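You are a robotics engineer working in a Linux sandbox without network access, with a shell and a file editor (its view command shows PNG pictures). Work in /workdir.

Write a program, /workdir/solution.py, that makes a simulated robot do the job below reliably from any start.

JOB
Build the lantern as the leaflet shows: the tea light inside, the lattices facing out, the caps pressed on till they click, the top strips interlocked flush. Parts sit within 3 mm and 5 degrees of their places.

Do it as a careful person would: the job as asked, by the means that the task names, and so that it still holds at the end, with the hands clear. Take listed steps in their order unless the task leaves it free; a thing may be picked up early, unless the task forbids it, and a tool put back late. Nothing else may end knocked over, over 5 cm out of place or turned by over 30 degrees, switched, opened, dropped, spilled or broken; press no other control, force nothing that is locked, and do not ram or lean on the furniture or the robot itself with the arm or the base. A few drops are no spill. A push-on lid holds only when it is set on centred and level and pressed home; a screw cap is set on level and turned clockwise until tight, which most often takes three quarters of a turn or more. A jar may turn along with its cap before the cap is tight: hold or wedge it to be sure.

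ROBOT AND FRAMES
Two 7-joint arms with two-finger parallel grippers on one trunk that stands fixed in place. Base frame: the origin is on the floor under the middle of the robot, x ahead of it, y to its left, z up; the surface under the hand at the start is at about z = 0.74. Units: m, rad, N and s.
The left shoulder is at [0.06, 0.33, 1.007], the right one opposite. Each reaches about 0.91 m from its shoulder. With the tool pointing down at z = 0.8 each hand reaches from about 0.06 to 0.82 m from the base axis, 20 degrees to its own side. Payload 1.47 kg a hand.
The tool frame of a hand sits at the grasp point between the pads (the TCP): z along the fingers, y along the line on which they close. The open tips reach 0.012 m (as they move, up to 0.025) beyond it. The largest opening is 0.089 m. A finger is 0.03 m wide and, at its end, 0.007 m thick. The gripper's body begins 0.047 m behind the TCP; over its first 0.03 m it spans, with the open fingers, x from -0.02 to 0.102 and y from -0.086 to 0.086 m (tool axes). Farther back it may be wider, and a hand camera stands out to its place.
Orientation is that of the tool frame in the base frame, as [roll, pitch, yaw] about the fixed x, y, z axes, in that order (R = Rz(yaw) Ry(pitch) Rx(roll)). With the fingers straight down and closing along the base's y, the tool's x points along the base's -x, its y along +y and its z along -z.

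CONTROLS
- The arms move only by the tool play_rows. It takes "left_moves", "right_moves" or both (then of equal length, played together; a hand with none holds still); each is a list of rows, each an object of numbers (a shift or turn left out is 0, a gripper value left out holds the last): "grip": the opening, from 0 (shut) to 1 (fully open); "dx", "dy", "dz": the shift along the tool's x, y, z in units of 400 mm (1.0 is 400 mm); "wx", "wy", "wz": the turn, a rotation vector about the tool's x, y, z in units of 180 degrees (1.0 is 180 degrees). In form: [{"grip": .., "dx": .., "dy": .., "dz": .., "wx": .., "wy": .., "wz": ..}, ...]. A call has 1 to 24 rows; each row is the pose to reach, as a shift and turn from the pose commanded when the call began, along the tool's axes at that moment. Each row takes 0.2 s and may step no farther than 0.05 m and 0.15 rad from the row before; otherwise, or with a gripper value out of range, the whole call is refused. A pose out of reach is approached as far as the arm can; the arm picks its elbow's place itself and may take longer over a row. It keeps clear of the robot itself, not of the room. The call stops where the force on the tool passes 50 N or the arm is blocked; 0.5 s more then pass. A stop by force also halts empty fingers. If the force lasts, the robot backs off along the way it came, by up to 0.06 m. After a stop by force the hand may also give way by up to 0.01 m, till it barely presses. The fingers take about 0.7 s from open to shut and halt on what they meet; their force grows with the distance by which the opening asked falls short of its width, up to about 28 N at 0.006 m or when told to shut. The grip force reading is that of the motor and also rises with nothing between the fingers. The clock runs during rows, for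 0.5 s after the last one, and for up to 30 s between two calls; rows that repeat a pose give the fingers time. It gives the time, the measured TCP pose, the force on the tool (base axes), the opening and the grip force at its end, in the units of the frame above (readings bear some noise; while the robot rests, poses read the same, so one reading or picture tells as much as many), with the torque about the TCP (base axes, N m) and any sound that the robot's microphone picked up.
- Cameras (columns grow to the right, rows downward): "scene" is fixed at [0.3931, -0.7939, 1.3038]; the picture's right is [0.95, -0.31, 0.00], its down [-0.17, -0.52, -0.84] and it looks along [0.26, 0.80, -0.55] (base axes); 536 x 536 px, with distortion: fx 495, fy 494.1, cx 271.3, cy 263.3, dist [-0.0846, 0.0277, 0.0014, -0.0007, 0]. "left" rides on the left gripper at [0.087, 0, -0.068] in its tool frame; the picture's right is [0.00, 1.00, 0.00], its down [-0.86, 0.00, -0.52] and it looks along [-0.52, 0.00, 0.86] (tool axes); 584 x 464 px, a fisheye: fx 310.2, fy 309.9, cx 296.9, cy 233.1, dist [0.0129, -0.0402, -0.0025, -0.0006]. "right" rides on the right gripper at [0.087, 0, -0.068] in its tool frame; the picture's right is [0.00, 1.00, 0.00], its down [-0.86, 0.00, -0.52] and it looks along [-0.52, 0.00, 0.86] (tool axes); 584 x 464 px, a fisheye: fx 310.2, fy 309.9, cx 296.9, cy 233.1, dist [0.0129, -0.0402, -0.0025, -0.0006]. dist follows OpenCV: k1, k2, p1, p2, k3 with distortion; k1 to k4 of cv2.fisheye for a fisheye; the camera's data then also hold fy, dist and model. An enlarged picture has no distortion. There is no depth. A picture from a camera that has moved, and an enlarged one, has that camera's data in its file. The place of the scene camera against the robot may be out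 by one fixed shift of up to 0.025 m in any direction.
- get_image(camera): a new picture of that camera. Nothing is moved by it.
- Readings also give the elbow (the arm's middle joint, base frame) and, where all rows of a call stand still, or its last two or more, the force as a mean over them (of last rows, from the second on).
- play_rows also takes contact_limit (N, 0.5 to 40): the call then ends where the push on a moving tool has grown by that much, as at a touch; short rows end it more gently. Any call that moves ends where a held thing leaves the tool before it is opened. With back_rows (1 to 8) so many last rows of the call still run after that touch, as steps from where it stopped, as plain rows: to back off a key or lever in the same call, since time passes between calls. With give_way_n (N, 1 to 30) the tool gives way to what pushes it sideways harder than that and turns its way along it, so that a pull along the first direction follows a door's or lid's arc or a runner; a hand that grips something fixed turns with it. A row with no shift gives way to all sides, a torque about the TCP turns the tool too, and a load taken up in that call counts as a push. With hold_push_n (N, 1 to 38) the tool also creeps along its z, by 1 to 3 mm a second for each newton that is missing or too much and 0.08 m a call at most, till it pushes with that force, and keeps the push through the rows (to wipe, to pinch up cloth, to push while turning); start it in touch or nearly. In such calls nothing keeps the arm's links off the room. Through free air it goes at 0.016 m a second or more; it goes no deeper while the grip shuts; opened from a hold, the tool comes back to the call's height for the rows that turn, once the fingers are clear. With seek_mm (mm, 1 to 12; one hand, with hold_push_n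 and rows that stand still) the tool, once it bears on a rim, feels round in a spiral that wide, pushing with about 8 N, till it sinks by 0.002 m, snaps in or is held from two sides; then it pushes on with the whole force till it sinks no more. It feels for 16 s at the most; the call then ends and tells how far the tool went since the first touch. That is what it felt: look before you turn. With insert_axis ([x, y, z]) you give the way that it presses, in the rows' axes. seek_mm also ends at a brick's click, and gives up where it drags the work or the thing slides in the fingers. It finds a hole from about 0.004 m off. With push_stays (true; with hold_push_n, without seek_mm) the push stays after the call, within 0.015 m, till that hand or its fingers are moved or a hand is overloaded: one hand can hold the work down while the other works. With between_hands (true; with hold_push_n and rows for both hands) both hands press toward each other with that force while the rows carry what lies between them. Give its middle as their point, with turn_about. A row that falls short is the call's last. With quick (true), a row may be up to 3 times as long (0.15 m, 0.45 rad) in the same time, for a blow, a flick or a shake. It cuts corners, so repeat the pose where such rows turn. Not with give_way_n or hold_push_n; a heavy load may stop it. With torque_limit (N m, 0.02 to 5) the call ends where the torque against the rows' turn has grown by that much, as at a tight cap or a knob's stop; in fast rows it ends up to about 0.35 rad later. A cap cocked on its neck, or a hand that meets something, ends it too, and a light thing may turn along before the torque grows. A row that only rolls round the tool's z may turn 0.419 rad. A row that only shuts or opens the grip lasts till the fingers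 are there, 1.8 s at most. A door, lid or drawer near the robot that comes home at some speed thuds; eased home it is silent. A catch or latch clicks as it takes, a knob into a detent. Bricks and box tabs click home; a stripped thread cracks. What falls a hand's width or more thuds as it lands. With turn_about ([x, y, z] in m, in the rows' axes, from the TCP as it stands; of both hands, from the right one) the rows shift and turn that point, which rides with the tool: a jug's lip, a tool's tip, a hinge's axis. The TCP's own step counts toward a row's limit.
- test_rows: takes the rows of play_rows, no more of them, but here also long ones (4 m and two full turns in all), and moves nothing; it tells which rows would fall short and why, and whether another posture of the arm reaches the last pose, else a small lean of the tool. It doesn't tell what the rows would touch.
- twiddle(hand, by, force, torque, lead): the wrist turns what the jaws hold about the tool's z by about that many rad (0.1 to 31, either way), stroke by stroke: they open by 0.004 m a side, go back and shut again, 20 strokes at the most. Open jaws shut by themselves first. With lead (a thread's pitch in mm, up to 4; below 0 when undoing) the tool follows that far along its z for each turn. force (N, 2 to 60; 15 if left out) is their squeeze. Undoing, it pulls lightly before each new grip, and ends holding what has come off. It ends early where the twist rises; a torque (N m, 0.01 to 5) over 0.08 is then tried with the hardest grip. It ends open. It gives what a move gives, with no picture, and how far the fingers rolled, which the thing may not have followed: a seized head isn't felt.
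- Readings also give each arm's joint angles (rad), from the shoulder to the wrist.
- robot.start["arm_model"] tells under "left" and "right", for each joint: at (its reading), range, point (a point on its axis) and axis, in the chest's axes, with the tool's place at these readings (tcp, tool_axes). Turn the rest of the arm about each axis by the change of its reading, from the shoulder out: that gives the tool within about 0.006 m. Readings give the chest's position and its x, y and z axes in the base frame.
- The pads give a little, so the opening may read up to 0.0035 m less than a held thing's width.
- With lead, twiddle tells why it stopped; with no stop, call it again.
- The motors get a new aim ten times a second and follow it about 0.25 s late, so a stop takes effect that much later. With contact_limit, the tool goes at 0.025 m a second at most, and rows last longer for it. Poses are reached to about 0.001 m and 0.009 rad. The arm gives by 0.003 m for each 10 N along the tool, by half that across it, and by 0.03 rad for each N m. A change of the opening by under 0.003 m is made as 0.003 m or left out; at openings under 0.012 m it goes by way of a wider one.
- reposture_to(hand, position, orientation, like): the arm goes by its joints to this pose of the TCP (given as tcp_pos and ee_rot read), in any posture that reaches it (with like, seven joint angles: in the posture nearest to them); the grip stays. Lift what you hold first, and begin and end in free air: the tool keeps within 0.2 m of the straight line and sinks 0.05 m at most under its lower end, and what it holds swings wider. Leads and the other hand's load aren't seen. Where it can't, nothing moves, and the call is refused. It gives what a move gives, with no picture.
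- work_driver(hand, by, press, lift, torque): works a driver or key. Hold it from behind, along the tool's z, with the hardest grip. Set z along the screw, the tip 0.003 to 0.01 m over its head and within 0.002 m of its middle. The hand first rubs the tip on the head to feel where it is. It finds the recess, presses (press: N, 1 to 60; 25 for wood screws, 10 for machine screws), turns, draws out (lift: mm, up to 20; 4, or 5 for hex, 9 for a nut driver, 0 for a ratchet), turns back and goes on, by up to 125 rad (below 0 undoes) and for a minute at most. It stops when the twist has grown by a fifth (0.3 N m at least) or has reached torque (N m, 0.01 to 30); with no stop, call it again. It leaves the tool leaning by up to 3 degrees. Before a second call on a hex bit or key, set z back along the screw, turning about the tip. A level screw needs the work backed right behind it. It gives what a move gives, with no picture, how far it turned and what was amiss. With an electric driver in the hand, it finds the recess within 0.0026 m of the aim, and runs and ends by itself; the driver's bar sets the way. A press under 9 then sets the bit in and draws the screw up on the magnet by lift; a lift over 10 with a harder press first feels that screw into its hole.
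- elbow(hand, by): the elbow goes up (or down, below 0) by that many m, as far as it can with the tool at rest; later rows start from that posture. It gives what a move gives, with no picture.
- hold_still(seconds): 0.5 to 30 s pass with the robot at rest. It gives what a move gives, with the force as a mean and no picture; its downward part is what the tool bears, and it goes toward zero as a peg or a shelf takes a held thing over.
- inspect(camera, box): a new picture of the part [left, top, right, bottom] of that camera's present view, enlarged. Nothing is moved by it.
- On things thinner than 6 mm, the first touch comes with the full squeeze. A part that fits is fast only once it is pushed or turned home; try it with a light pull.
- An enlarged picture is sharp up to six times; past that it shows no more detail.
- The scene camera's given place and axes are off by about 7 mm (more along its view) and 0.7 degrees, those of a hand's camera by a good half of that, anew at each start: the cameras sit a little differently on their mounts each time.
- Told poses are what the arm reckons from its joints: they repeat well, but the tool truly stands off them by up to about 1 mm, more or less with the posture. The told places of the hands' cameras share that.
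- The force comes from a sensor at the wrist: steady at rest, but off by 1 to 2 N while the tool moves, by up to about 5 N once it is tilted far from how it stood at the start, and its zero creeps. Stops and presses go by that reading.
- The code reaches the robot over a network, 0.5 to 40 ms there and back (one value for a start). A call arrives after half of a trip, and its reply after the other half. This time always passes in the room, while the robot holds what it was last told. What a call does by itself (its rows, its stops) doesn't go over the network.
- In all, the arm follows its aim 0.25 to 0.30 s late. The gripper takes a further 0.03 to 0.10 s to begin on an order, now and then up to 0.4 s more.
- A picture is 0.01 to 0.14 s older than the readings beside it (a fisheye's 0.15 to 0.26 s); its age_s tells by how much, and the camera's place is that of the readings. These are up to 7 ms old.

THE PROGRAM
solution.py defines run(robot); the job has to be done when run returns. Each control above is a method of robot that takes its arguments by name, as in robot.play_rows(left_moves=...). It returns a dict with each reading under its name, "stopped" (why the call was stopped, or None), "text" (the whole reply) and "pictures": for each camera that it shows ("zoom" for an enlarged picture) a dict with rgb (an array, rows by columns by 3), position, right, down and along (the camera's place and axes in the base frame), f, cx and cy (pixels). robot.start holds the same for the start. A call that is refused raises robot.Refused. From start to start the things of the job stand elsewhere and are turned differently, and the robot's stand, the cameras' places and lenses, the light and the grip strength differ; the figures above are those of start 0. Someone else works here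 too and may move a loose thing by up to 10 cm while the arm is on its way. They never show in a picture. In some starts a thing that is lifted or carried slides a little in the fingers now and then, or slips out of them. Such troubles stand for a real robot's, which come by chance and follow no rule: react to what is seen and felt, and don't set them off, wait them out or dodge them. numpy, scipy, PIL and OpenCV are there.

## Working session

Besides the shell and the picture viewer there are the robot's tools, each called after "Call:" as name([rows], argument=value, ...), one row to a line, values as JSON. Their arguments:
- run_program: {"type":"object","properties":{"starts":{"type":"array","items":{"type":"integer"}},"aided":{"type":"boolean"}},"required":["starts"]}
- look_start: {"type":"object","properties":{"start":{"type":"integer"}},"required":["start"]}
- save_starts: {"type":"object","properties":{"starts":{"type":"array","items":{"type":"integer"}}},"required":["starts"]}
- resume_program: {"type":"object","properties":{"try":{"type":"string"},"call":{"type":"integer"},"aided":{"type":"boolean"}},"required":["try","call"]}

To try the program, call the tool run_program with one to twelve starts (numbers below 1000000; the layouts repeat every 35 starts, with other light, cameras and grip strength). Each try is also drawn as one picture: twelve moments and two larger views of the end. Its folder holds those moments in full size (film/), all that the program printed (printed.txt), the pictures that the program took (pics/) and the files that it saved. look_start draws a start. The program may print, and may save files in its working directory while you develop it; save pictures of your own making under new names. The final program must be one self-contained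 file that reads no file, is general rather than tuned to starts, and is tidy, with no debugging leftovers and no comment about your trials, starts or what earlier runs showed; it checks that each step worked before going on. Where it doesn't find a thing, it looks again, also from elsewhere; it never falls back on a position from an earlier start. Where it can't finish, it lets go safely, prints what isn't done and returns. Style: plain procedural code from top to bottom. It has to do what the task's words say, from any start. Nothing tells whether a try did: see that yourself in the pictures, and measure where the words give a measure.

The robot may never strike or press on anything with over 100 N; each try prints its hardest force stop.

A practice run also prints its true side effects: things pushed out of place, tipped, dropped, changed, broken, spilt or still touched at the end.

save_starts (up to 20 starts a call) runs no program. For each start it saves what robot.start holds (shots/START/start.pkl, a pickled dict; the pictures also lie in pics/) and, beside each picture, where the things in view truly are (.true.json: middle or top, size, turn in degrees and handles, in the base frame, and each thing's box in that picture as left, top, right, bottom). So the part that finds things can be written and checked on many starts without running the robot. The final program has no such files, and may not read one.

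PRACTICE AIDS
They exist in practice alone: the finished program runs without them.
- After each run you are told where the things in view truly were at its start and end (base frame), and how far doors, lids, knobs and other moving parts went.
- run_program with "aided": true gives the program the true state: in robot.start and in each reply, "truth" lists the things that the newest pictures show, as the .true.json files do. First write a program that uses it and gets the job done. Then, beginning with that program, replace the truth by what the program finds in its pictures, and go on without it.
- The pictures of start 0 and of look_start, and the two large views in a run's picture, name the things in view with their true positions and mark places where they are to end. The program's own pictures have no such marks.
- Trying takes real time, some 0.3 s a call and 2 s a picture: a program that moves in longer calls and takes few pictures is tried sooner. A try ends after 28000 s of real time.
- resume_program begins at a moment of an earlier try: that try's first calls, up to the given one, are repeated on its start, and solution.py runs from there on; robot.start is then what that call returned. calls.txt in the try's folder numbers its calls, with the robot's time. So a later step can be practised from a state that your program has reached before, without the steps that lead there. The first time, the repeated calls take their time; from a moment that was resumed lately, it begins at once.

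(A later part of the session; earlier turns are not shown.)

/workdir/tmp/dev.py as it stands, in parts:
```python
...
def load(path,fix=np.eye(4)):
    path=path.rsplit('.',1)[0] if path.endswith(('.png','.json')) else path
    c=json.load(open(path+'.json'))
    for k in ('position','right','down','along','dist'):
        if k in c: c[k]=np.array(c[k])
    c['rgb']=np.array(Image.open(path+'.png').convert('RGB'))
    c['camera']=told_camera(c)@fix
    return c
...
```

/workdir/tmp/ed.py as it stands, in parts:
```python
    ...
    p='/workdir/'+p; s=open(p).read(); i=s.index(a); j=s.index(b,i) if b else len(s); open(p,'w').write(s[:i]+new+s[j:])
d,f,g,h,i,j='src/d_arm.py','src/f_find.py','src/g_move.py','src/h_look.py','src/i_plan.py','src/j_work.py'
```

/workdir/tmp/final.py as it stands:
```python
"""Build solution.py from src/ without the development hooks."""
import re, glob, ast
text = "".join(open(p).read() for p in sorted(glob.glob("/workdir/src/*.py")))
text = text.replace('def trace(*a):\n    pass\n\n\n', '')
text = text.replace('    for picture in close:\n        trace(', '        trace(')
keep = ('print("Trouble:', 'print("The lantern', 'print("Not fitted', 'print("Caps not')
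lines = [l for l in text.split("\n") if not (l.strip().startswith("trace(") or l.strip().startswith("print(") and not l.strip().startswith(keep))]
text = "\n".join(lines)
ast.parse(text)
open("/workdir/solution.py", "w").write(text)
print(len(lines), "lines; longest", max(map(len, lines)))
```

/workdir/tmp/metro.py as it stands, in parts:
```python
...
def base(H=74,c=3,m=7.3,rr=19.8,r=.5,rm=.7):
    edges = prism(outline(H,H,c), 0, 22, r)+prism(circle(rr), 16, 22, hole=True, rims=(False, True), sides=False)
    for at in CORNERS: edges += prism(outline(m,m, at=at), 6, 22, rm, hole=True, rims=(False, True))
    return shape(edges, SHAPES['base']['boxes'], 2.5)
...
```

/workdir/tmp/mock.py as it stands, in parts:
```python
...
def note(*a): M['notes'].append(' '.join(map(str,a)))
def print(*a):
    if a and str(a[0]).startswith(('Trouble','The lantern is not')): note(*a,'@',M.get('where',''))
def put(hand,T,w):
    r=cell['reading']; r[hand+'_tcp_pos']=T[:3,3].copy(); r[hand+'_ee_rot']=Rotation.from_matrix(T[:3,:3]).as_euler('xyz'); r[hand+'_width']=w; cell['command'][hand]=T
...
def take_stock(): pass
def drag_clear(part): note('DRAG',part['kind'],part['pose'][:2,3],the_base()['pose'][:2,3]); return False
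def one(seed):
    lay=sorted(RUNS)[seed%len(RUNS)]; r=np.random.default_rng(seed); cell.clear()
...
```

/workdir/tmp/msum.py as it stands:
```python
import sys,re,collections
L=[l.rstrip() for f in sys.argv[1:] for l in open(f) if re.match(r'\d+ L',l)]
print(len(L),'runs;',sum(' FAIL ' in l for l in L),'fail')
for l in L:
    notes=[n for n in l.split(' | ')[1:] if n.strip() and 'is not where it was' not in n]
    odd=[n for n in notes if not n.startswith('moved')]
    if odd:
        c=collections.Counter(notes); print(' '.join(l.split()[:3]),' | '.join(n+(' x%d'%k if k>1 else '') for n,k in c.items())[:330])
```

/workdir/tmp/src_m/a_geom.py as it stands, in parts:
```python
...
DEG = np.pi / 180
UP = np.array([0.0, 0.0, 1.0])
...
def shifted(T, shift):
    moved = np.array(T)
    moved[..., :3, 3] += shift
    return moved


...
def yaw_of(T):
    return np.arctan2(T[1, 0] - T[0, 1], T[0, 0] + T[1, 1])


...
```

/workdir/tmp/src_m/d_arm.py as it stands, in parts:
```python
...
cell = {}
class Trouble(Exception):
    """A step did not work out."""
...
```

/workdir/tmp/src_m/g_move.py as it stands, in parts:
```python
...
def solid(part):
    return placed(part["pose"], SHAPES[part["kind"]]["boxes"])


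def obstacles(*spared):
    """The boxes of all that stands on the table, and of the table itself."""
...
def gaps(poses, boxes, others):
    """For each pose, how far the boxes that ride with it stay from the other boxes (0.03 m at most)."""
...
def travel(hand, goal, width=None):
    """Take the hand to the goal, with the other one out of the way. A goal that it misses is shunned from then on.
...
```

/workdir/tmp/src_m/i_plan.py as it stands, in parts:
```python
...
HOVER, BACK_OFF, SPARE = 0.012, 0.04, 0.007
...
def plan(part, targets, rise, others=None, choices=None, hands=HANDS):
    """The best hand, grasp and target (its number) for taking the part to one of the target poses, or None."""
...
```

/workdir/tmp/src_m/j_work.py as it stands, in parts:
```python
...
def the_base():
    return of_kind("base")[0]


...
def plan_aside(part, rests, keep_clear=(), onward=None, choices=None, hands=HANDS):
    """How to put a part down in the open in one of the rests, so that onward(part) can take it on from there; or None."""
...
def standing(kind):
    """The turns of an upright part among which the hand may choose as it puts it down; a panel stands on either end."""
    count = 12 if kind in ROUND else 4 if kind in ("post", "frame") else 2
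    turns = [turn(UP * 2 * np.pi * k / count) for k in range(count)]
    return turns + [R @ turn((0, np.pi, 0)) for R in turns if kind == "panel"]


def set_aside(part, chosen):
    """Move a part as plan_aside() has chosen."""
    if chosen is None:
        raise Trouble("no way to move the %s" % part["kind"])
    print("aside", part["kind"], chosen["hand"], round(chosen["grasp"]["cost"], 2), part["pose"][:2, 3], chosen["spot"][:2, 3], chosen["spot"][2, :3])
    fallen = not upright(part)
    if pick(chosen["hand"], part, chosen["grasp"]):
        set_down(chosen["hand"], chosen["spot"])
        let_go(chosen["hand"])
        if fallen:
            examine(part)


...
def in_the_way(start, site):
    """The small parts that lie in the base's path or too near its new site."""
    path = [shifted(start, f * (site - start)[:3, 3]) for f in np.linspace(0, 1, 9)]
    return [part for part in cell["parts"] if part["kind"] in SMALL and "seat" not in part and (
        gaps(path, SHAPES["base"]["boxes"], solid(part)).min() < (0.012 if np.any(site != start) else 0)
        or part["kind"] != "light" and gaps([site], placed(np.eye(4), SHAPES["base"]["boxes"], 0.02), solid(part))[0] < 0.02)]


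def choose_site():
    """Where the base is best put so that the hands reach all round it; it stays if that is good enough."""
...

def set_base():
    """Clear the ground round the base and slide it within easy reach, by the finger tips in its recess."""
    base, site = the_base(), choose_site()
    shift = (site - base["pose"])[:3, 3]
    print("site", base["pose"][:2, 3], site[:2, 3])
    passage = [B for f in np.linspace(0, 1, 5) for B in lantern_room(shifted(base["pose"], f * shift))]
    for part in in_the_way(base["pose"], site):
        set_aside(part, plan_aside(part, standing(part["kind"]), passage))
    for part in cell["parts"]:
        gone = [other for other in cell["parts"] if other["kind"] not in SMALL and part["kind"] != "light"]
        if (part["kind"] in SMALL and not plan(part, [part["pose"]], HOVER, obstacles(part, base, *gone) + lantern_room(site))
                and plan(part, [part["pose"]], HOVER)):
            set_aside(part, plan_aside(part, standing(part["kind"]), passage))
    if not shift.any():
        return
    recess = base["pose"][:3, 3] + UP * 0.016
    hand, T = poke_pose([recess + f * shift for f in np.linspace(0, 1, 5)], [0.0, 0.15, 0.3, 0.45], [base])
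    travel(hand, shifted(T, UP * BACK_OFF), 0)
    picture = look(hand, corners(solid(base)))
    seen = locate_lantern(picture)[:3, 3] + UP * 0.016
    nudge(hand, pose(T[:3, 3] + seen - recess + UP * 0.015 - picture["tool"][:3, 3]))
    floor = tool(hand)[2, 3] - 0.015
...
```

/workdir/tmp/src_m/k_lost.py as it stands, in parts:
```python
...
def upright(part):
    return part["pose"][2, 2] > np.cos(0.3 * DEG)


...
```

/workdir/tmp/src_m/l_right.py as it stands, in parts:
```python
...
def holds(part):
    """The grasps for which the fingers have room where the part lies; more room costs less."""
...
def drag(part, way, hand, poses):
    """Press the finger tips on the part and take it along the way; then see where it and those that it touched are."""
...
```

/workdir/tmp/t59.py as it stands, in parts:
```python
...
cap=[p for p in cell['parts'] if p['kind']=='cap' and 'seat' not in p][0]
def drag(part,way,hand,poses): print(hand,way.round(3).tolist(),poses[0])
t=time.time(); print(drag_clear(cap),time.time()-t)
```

```bash
cd /workdir && cat src/i_plan.py; cat > tmp/t70.py <<'E'
import sys
sys.argv=['x','src']
exec(open('tmp/mock.py').read().split("if __name__")[0])
import builtins
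cell.update(pickle.load(open('tmp/mock_59.pkl','rb')))
for p in cell['parts']: builtins.print(p['kind'],p['pose'][:3,3],round(yaw_of(p['pose'])/DEG))
builtins.print(choose_site()[:3,3])
for p in in_the_way(the_base()['pose'],choose_site()):
    builtins.print(p['kind'],gaps([np.eye(4)],solid(p),obstacles(p)[1:]),len(holds(p)))
E
python tmp/t70.py
```

```text
# ---------------------------------------------------------------- choosing a grasp

def places(kind):
    """Where a part of this kind belongs, in the base's axes: (name of the place, pose), with every turn that is as good."""
    quarter = [level(0, 0, 0, k * np.pi / 2) for k in range(4)]
    any_turn = np.arange(12) * np.pi / 6
    if kind == "light":
        return [(0, level(0, 0, 16 * MM, yaw)) for yaw in any_turn]
    if kind == "post":
        return [(k, quarter[k] @ level(-55 * MM, -55 * MM, 22 * MM)) for k in range(4)]
    if kind == "panel":
        return [(k, quarter[k] @ level(0, -55 * MM, 22 * MM)) for k in range(4)]
    if kind == "frame":
        return [(0, quarter[k] @ level(0, 0, 147 * MM)) for k in range(4)]
    if kind == "cap":
        return [(k, quarter[k] @ level(-55 * MM, -55 * MM, 161 * MM, yaw)) for k in range(4) for yaw in any_turn]
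    return [(k, quarter[k] @ level(0, -21 * MM, 153 * MM, yaw)) for k in range(4) for yaw in (0, np.pi)]


def free_places(kind):
    taken = [part["place"] for part in seated() if part["kind"] == kind]
    if kind.endswith("strip"):
        lower = [part["place"] for part in seated() if part["kind"] == "lower strip"]
        if lower:
            taken += [k for k in range(4) if (k % 2 == lower[0] % 2) == (kind == "upper strip")]
    return [(name, seat) for name, seat in places(kind) if name not in taken]


def seated():
    return [part for part in cell["parts"] if "seat" in part]


def of_kind(kind):
    return [part for part in cell["parts"] if part["kind"] == kind]


def pinch(point, yaw, tilt, thickness, across=0.0, depth=0.0):
    """A grasp in the part's axes, with the pads' spot (across, depth behind their tips) at the point. Lengths in mm."""
    T = aim((0, 0, 0), yaw, -tilt * np.array([np.cos(yaw), np.sin(yaw)]))
    spot = np.array([across * MM, 0, tip_reach(thickness * MM) - depth * MM])
    T = shifted(T, np.array(point) * MM - T[:3, :3] @ spot)
    return dict(pose=T, closing=T, thickness=thickness * MM, width=thickness * MM + 2 * SPARE, cost=tilt if tilt > 0 else -1.5 * tilt)


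def askew(grasp, point, roll, swivel):
    """The grasp begun with the hand rolled or swivelled about the point, for more reach; the part turns to match as the fingers shut."""
    closing = pose(np.array(point) * MM, turn((roll, 0, swivel))) @ pose(-np.array(point) * MM) @ grasp["pose"]
    return dict(grasp, closing=closing, width=grasp["width"] + 0.044 * abs(np.tan(swivel)), cost=grasp["cost"] + 0.4 + abs(roll) + abs(swivel))


def low_pinch(x, y, lowest, yaw, tilt, thickness, aside=0.0):
    """A grasp whose lowest finger corner is at that height; when tilted, the pads take the part nearer to that corner."""
    across = -aside * np.clip(tilt / (25 * DEG), -1, 1)
    return pinch((x, y, lowest + 15 * abs(np.sin(tilt)) + across * np.sin(tilt)), yaw, tilt, thickness, across)


def grasps(kind):
    tilts = np.array([0, 10, 20, 30, 40, 45, 50, 55, -10, -20, -30]) * DEG
    half_turns, quarter_turns, any_turn = (np.arange(n) * 2 * np.pi / n for n in (2, 4, 24))
    if kind == "light":
        return [low_pinch(0, 0, 9, yaw, tilt, 38, 8) for yaw in any_turn for tilt in tilts]
    if kind == "cap":
        return [low_pinch(0, 0, 3, yaw, tilt, 20, 9) for yaw in any_turn for tilt in tilts]
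    if kind == "post":
        return [pinch((0, 0, 103), yaw, tilt, 22, depth=19) for yaw in quarter_turns for tilt in tilts]
    if kind == "panel":
        square = [pinch((0, 0, 103), yaw, tilt, 6, depth=19) for yaw in half_turns for tilt in tilts]
        return square + [askew(grasp, (0, 0, 103), roll * DEG, 0) for grasp in square for roll in (-3, 3)]
    if kind == "frame":
        return [low_pinch(56 * np.cos(side), 56 * np.sin(side), 2.5, side + np.pi / 2 + yaw, tilt, 28)
                for side in quarter_turns for yaw in half_turns for tilt in tilts[abs(tilts) < 25 * DEG]]
    choices = []
    for x, yaw, tilt, swivel in itertools.product((0, -40, 40), half_turns, tilts, (0, -15, 15, -30, 30, -45, 45)):
        grasp = low_pinch(x, 0, 3, yaw, tilt, 8, 3)
        grasp["cost"] += 0.35 * (x != 0)
        if not swivel or not x:
            choices.append(askew(grasp, (x, 0, 0), 0, swivel * DEG) if swivel else grasp)
    return choices


def grip_spots(kind):
    """Where any two fingers can take a part: a point (mm), the line on which they close, and the thickness there."""
    x, y = np.eye(3)[:2]
    if kind in ROUND:
        point, thickness = ((0, 0, 9), 38) if kind == "light" else ((0, 0, 8), 20)
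        return [(point, turn(UP * a) @ x, thickness) for a in np.arange(12) * np.pi / 12]
    if kind == "post":
        spots = [(z * UP + aside * np.cross(line, UP), line, 22) for line in (x, y) for aside in (-6, 0, 6) for z in (8, 35, 65, 92, 117)]
        return spots + [(-7 * UP, line, 14) for line in (x, y)]
    if kind == "panel":
        return [((u, 0, z), y, 6) for u in (-38, -19, 0, 19, 38) for z in (10, 36, 62, 88, 114) if abs(u) > 30 or abs(z - 62) > 30]
    if kind == "frame":
        return [(56 * line + 7 * UP, line, 28) for line in (x, -x, y, -y)]
    return [((u, 0, 8), y, 8) for u in (0, -40, 40)] + [((u, v, 8), UP, 16) for u in (0, -8, 8, -40, 40) for v in (-1.5, 1.5)]


@functools.cache
def any_grasps(kind):
    """Grasps from every side, for a part that has fallen. A round one may also be let go tilted, to settle by itself.
    A panel's free edge may also be taken aslant, with the fingers open wide; it lines up with them as it is lifted."""
    choices, middle = [], middle_of(kind)
    for (point, line, thickness), sign in itertools.product(grip_spots(kind), (1, -1)):
        first = unit(np.cross(line, UP if abs(line[2]) < 0.5 else (1, 0, 0)))
        tried = []
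        for angle, depth, across in itertools.product(np.arange(36) * 10 * DEG, (2.5, 5, 9, 14), (0, -8, 8, -12.5, 12.5)):
            fingers = turn(line * angle) @ first
            axes = np.c_[np.cross(sign * line, fingers), sign * line, fingers]
            T = pose(np.array(point) * MM - axes @ (across * MM, 0, tip_reach(thickness * MM) - depth * MM), axes)
            cost = 1 / depth + 0.01 * abs(across) + 2 * np.linalg.norm(np.array(point) * MM - middle)
            tried.append(dict(pose=T, closing=T, thickness=thickness * MM, width=thickness * MM + 2 * SPARE, cost=cost))
        poses, body = np.array([grasp["pose"] for grasp in tried]), SHAPES[kind]["boxes"]
        clear = np.minimum(gaps(poses, gripper_boxes(thickness * MM + 2 * SPARE), body), gaps(backed_off(poses), gripper_boxes(0), body)) > 4 * MM
        choices += itertools.compress(tried, clear)
    for grasp, tilt in itertools.product(choices * (kind in ROUND), (-25, 25)):
        tilted = pose(middle + UP * 0.007, turn(grasp["pose"][:3, 1] * tilt * DEG)) @ pose(-middle) @ grasp["pose"]
        choices.append(dict(grasp, pose=tilted, cost=grasp["cost"] + 0.2))
    for grasp, roll in itertools.product(choices * (kind == "panel"), (-28, 28)):
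        closing = grasp["pose"] @ pose(UP * 0.015, turn((roll * DEG, 0, 0))) @ pose(-UP * 0.015)
        if grasp["cost"] < 0.35 and gaps([closing, backed_off(closing, 0.02)], gripper_boxes(0.05), SHAPES[kind]["boxes"]).min() > 4 * MM:
            choices.append(dict(grasp, closing=closing, width=0.05, cost=grasp["cost"] + 1))
    return choices


# For each kind, in m: how far it rises to come free where it stood, and how far it sinks into its place.
LIFT = {"post": 0.022, "panel": 0.022}
SINK = {"light": 0.006, "post": 0.013, "panel": 0.125, "frame": 0.025, "cap": 0.011, "lower strip": 0.008, "upper strip": 0.016}
HOVER, BACK_OFF, SPARE = 0.012, 0.04, 0.007


def approach_height(kind):
    """How high over its place a part arrives; a panel has to clear the posts' pins as well."""
    return SINK[kind] + HOVER + (0.023 if kind == "panel" else 0)


def backed_off(T, by=BACK_OFF):
    return shifted(T, -by * T[..., :3, 2])


def clear_to_grip(hand, T, grasp, width, others, rise):
    """Whether the fingers, open that far, get to the pose and away, and the shut ones get that far up from it."""
    return (room(hand, [backed_off(T, BACK_OFF * f) for f in (0, 0.25, 0.5, 0.75, 1)], width, others).min() > 1.5 * MM
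            and room(hand, [shifted(T, UP * rise * f) for f in (0.3, 0.6, 1)], grasp["thickness"], others).min() > 1.5 * MM)


def clear_to_turn(part, grasp, others):
    """Whether the part has room to turn as the fingers shut on it."""
    swing = to_vector(grasp["closing"] @ inverse(grasp["pose"]))
    clear = gaps([part["pose"] @ from_vector(f * swing) for f in np.linspace(0, 1, 5)], SHAPES[part["kind"]]["boxes"], others[1:])
    return clear[0] < 0 or clear.min() > min(clear[0], 6 * MM) - 1 * MM


def workable(poses, width):
    """Whether the fingers point downward at these poses, and the gripper stays above the table unless it is beyond its edge."""
    middles, halves = np.array([(T[:3, 3], half) for T, half in gripper_boxes(width)]).transpose(1, 2, 0)
    lowest = (poses[:, 2, :3] @ middles - abs(poses[:, 2, :3]) @ halves).min(axis=1) + poses[:, 2, 3]
    return (poses[:, 2, 2] < -0.45) & ((lowest > cell["table"] + 1.5 * MM) | ~on_table(poses[:, :3, 3], 0))


def plan(part, targets, rise, others=None, choices=None, hands=HANDS):
    """The best hand, grasp and target (its number) for taking the part to one of the target poses, or None."""
    patience = 40 if choices else 2000
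    choices, lift = choices or grasps(part["kind"]), LIFT.get(part["kind"], 0.01)
    picks = part["pose"] @ np.array([grasp["closing"] for grasp in choices])
    usable = workable(picks, choices[0]["thickness"])
    choices, picks = list(itertools.compress(choices, usable)), picks[usable]
    if not choices:
        return None
    puts = np.array(targets)[:, None] @ np.array([grasp["pose"] for grasp in choices])
    t, g = np.nonzero([workable(put, choices[0]["thickness"]) for put in puts])
    costs, options = np.array([grasp["cost"] for grasp in choices]), []
    for hand in hands:
        at_pick = np.min([ease(hand, T) for T in (picks, backed_off(picks), shifted(picks, UP * lift))], axis=0)[g]
        at_put = np.min([ease(hand, T) for T in (puts[t, g], backed_off(puts[t, g]), shifted(puts[t, g], UP * rise))], axis=0)
        scores = 0.6 * np.minimum(at_pick, 0.4) + 0.6 * np.minimum(at_put, 0.6) + 0.02 * np.minimum(at_put + at_pick, 3) - costs[g]
        options += [(scores[k], hand, g[k], t[k]) for k in np.flatnonzero(np.minimum(at_pick, at_put) > 0)]
    others, can_pick, misses = others or obstacles(part), {}, 0
    for score, hand, g, t in sorted(options, reverse=True):
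        grasp = choices[g]
        if (hand, g) not in can_pick:
            can_pick[hand, g] = clear_to_grip(hand, picks[g], grasp, grasp["width"], others, lift) and clear_to_turn(part, grasp, others)
        if can_pick[hand, g] and clear_to_grip(hand, puts[t, g], grasp, grasp["thickness"] + 2 * SPARE, others, rise):
            return dict(hand=hand, grasp=grasp, target=t, score=score)
        misses += can_pick[hand, g]
        if misses > patience:
            break
    return None
post [0.472 0.03  0.757] 180
post [0.535 0.029 0.757] 90
post [0.6   0.029 0.757] 90
post [0.668 0.03  0.757] 180
panel [0.481 0.381 0.744] -90
panel [0.541 0.38  0.744] -90
panel [0.599 0.381 0.744] -90
panel [0.659 0.379 0.744] -90
base [0.481 0.221 0.74 ] 3
frame [0.623 0.564 0.74 ] -20
light [0.667 0.25  0.74 ] 0
lower strip [0.464 0.129 0.74 ] 3
upper strip [ 0.527 -0.062  0.74 ] -56
upper strip [ 0.605 -0.063  0.74 ] 83
lower strip [ 0.777 -0.199  0.74 ] -30
cap [ 0.528 -0.229  0.74 ] 0
cap [ 0.796 -0.289  0.74 ] 0
cap [ 0.434 -0.183  0.74 ] 0
cap [ 0.416 -0.108  0.74 ] 0
[0.451 0.171 0.74 ]
lower strip [0.013] 0
```

```bash
cd /workdir && python - <<'E'
import re
p='src/j_work.py'; s=open(p).read()
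old1='''    for part in in_the_way(base["pose"], site):
        set_aside(part, plan_aside(part, standing(part["kind"]), passage))
'''
new1='''    for part in in_the_way(base["pose"], site):
        clear_away(part, passage)
'''
assert old1 in s; s=s.replace(old1,new1)
old2='''                and plan(part, [part["pose"]], HOVER)):
            set_aside(part, plan_aside(part, standing(part["kind"]), passage))
'''
new2='''                and plan(part, [part["pose"]], HOVER)):
            clear_away(part, passage)
'''
assert old2 in s; s=s.replace(old2,new2)
old3='''def set_base():
'''
new3='''def clear_away(part, keep_clear):
    """Put a part down out of the way, as it stands or lies. One that the fingers can't take is dragged into the open first."""
    if upright(part):
        chosen = plan_aside(part, standing(part["kind"]), keep_clear)
    else:
        chosen = plan_aside(part, [part["pose"][:3, :3]], keep_clear, choices=holds(part))
    if chosen is None:
        drag_clear(part)
        raise Trouble("the fingers had no hold of the %s" % part["kind"])
    set_aside(part, chosen)


def set_base():
'''
s=s.replace(old3,new3)
old4='''    if chosen is None:
        raise Trouble("no way to move the %s" % part["kind"])
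'''
assert old4 in s; s=s.replace(old4,'')
open(p,'w').write(s)
p='tmp/mock.py'; s=open(p).read()
old='''def drag_clear(part): note('DRAG',part['kind'],part['pose'][:2,3],the_base()['pose'][:2,3]); return False
'''
new='''def drag(part,way,hand,poses):
    note('DRAG',part['kind'],part['pose'][:2,3],way[-1][:2],hand)
    travel(hand,shifted(poses[0],UP*0.03),0); put(hand,shifted(poses[-1],UP*BACK_OFF),0); part['pose']=shifted(part['pose'],way[-1])
'''
assert old in s; s=s.replace(old,new); open(p,'w').write(s)
E
grep -n "set_aside(" src/*.py; nproc; uptime; (python tmp/mock.py src 59,417,192)
```

```text
src/j_work.py:329:def set_aside(part, chosen):
src/j_work.py:464:    set_aside(part, chosen)
src/l_right.py:261:                set_aside(blocking[0], chosen)
2
 01:56:34 up 1 day,  3:10,  0 users,  load average: 2.09, 2.05, 1.91
59 L27 ok rows 2219 calls 275 cpu 122 | moved lower strip [0.493 0.095] [0.464 0.129] | Trouble: the lower strip is not where it was @ base | DRAG lower strip [0.464 0.129] [-0.024 -0.019] left | Trouble: the fingers had no hold of the lower strip @ base
417 L1 FAIL rows 1500 calls 188 cpu 381 | moved cap [ 0.826 -0.204] [ 0.921 -0.18 ] | Trouble: the cap is not where it was @ cap | Trouble: the fingers get no hold of the cap @ cap | Trouble: the fingers get no hold of the cap @ cap | Trouble: the fingers get no hold of the cap @ cap | Trouble: the fingers get no hold of the cap @ cap | Trouble: the fingers get no hold of the cap @ cap | GAVE UP gave up on fit next
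192 L0 ok rows 1930 calls 254 cpu 9 | moved base [0.618 0.077] [0.647 0.104] | Trouble: the lantern is not where it was @ base | HIT -1.2 row 1 w 0.022 0.089 view_from
```

```bash
cd /workdir && kill -- -$(cat /tmp/bash_jobs.1000/e1f197e5838a/pid); sleep 1; python tmp/msum.py tmp/m_a.txt tmp/m_b.txt; python tmp/final.py; cp solution.py tmp/final_060.py; cp -r src tmp/src_v12; diff tmp/final_054.py solution.py; python -m pyflakes solution.py 2>/dev/null | head; grep -n "print(" solution.py
```

```text
433 runs; 5 fail
59 L27 FAIL moved lower strip [0.493 0.095] [0.464 0.129] | Trouble: no way to move the lower strip @ base x4 | GAVE UP gave up on set base
192 L0 ok moved base [0.618 0.077] [0.647 0.104] | HIT -1.2 row 1 w 0.022 0.089 view_from
198 L6 FAIL moved upper strip [ 0.833 -0.071] [ 0.875 -0.071] | DRAG upper strip [ 0.875 -0.071] [0.557 0.104] x5 | Trouble: the fingers get no hold of the upper strip @ upper strip x5 | GAVE UP gave up on fit next
417 L1 FAIL moved cap [ 0.826 -0.204] [ 0.921 -0.18 ] | DRAG cap [ 0.921 -0.18 ] [0.528 0.182] x5 | Trouble: the fingers get no hold of the cap @ cap x5 | GAVE UP gave up on fit next
496 L16 FAIL moved cap [ 0.556 -0.332] [ 0.542 -0.405] | DRAG cap [ 0.542 -0.405] [0.503 0.149] x5 | Trouble: the fingers get no hold of the cap @ cap x5 | GAVE UP gave up on fit next
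513 L1 FAIL moved lower strip [ 0.868 -0.063] [ 0.951 -0.079] | view no place to look from x4 | DRAG lower strip [ 0.951 -0.079] [0.528 0.183] x5 | Trouble: the fingers get no hold of the lower strip @ lower strip x5 | GAVE UP gave up on fit next
2524 lines; longest 169
786,788c786,787
< def go(hand, goal, width=None):
<     """Take the hand to the goal through free air. Returns whether it got there."""
<     start, held = cell["command"][hand], cell["held"].get(hand)
---
> def way_to(hand, goal, width=None):
>     """A free way for the hand and its load while the fingers go to that opening, or None."""
790,793c789,794
<     stops = find_way(hand, start, goal, max(opening(hand), width or 0), obstacles(held), load_of(hand) + closing)
<     if stops is None:
<         raise Trouble("no free way for the %s hand" % hand)
<     stopped = play(hand, [T for a, b in zip([start] + stops, stops) for T in between(hand, a, b) + [b]], width)
---
>     return find_way(hand, cell["command"][hand], goal, max(opening(hand), width or 0), obstacles(cell["held"].get(hand)), load_of(hand) + closing)
> 
> 
> def follow(hand, stops, width=None):
>     """Take the hand along a way. Returns whether it got to its end."""
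>     stopped = play(hand, [T for a, b in zip([cell["command"][hand]] + stops, stops) for T in between(hand, a, b) + [b]], width)
810c811,814
<         go(hand, T)
---
>         stops = way_to(hand, T)
>         if stops is None:
>             raise Trouble("no free way for the %s hand" % hand)
>         follow(hand, stops)
826c830,831
<     """Take the hand to the goal, with the other one out of the way. A goal that it misses is shunned from then on."""
---
>     """Take the hand to the goal, with the other one out of the way. A goal that it misses is shunned from then on.
>     The fingers go to that opening under way; in the open, if they have no room for it here; at once, if they are too wide for the goal."""
829c834
<         if again or winding(hand) > 1.6:
---
>         if again or winding(hand) > 1.6 or width is not None and room(hand, [cell["command"][hand]], width, obstacles())[0] < 0:
831c836,841
<         if go(hand, goal, width):
---
>         if width is not None and width < opening(hand) - 0.003 and room(hand, [goal], opening(hand), obstacles())[0] < 0.01:
>             set_opening(hand, width)
>         stops = way_to(hand, goal, width)
>         if stops is None:
>             break
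>         if follow(hand, stops, width):
1616,1617d1625
<     if chosen is None:
<         raise Trouble("no way to move the %s" % part["kind"])
1738a1747,1758
> def clear_away(part, keep_clear):
>     """Put a part down out of the way, as it stands or lies. One that the fingers can't take is dragged into the open first."""
>     if upright(part):
>         chosen = plan_aside(part, standing(part["kind"]), keep_clear)
>     else:
>         chosen = plan_aside(part, [part["pose"][:3, :3]], keep_clear, choices=holds(part))
>     if chosen is None:
>         drag_clear(part)
>         raise Trouble("the fingers had no hold of the %s" % part["kind"])
>     set_aside(part, chosen)
> 
> 
1745c1765
<         set_aside(part, plan_aside(part, standing(part["kind"]), passage))
---
>         clear_away(part, passage)
1750c1770
<             set_aside(part, plan_aside(part, standing(part["kind"]), passage))
---
>             clear_away(part, passage)
616:def match_footprint(occupied, footprint):
636:def take_footprint(occupied, name, least):
638:    score, T = match_footprint(occupied, FOOTPRINTS[name])
674:    found = {name: take_footprint(occupied, name, 0.55) for name in ("leaflet", "panel rack", "base", "frame", "post rack")}
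685:        parts += [(kind, take_footprint(occupied, kind, 0.62)) for _ in range(count)]
2068:            print("Trouble:", trouble)
2113:    T = take_footprint(occupied, "base", 0.55)
2484:            print("Trouble:", trouble)
2509:        print("Trouble:", trouble)
2517:        print("The lantern is built.")
2519:        print("The lantern is not finished:", trouble)
2520:        print("Not fitted:", ", ".join(kind for kind in SINK if free_places(kind)) or "nothing")
2521:        print("Caps not pressed home:", 4 - sum(cap.get("clicked", False) for cap in of_kind("cap")))
```

```bash
cd /workdir && (python tmp/mock.py src 198, 2>&1 | tail -3 ; ) ; sed -i 's/map(int,sys.argv\[2\].split(\x27,\x27))/map(int,filter(None,sys.argv[2].split(\x27,\x27)))/' tmp/mock.py; (python tmp/mock.py src 496, & python tmp/mock.py src 198, ; wait)
```

```text
    for seed in (range(int(sys.argv[2]),int(sys.argv[3])) if len(sys.argv)==4 else map(int,sys.argv[2].split(','))): one(seed)
                 ^^^^^^^^^^^^^^^^^^^^^^^^^^^^^^^^^^^^^^^^^^^^^^^^^^^^^^^^^^^^^^^^^^^^^^^^^^^^^^^^^^^^^^^^^^^^^^^^^
ValueError: invalid literal for int() with base 10: ''
198 L6 ok rows 2322 calls 285 cpu 37 | moved upper strip [ 0.833 -0.071] [ 0.875 -0.071] | Trouble: the upper strip is not where it was @ upper strip | DRAG upper strip [ 0.875 -0.071] [-0.056 -0.015] right
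496 L16 ok rows 2435 calls 288 cpu 135 | moved cap [ 0.556 -0.332] [ 0.542 -0.405] | Trouble: the cap is not where it was @ cap | DRAG cap [ 0.542 -0.405] [-0.002  0.095] right
```

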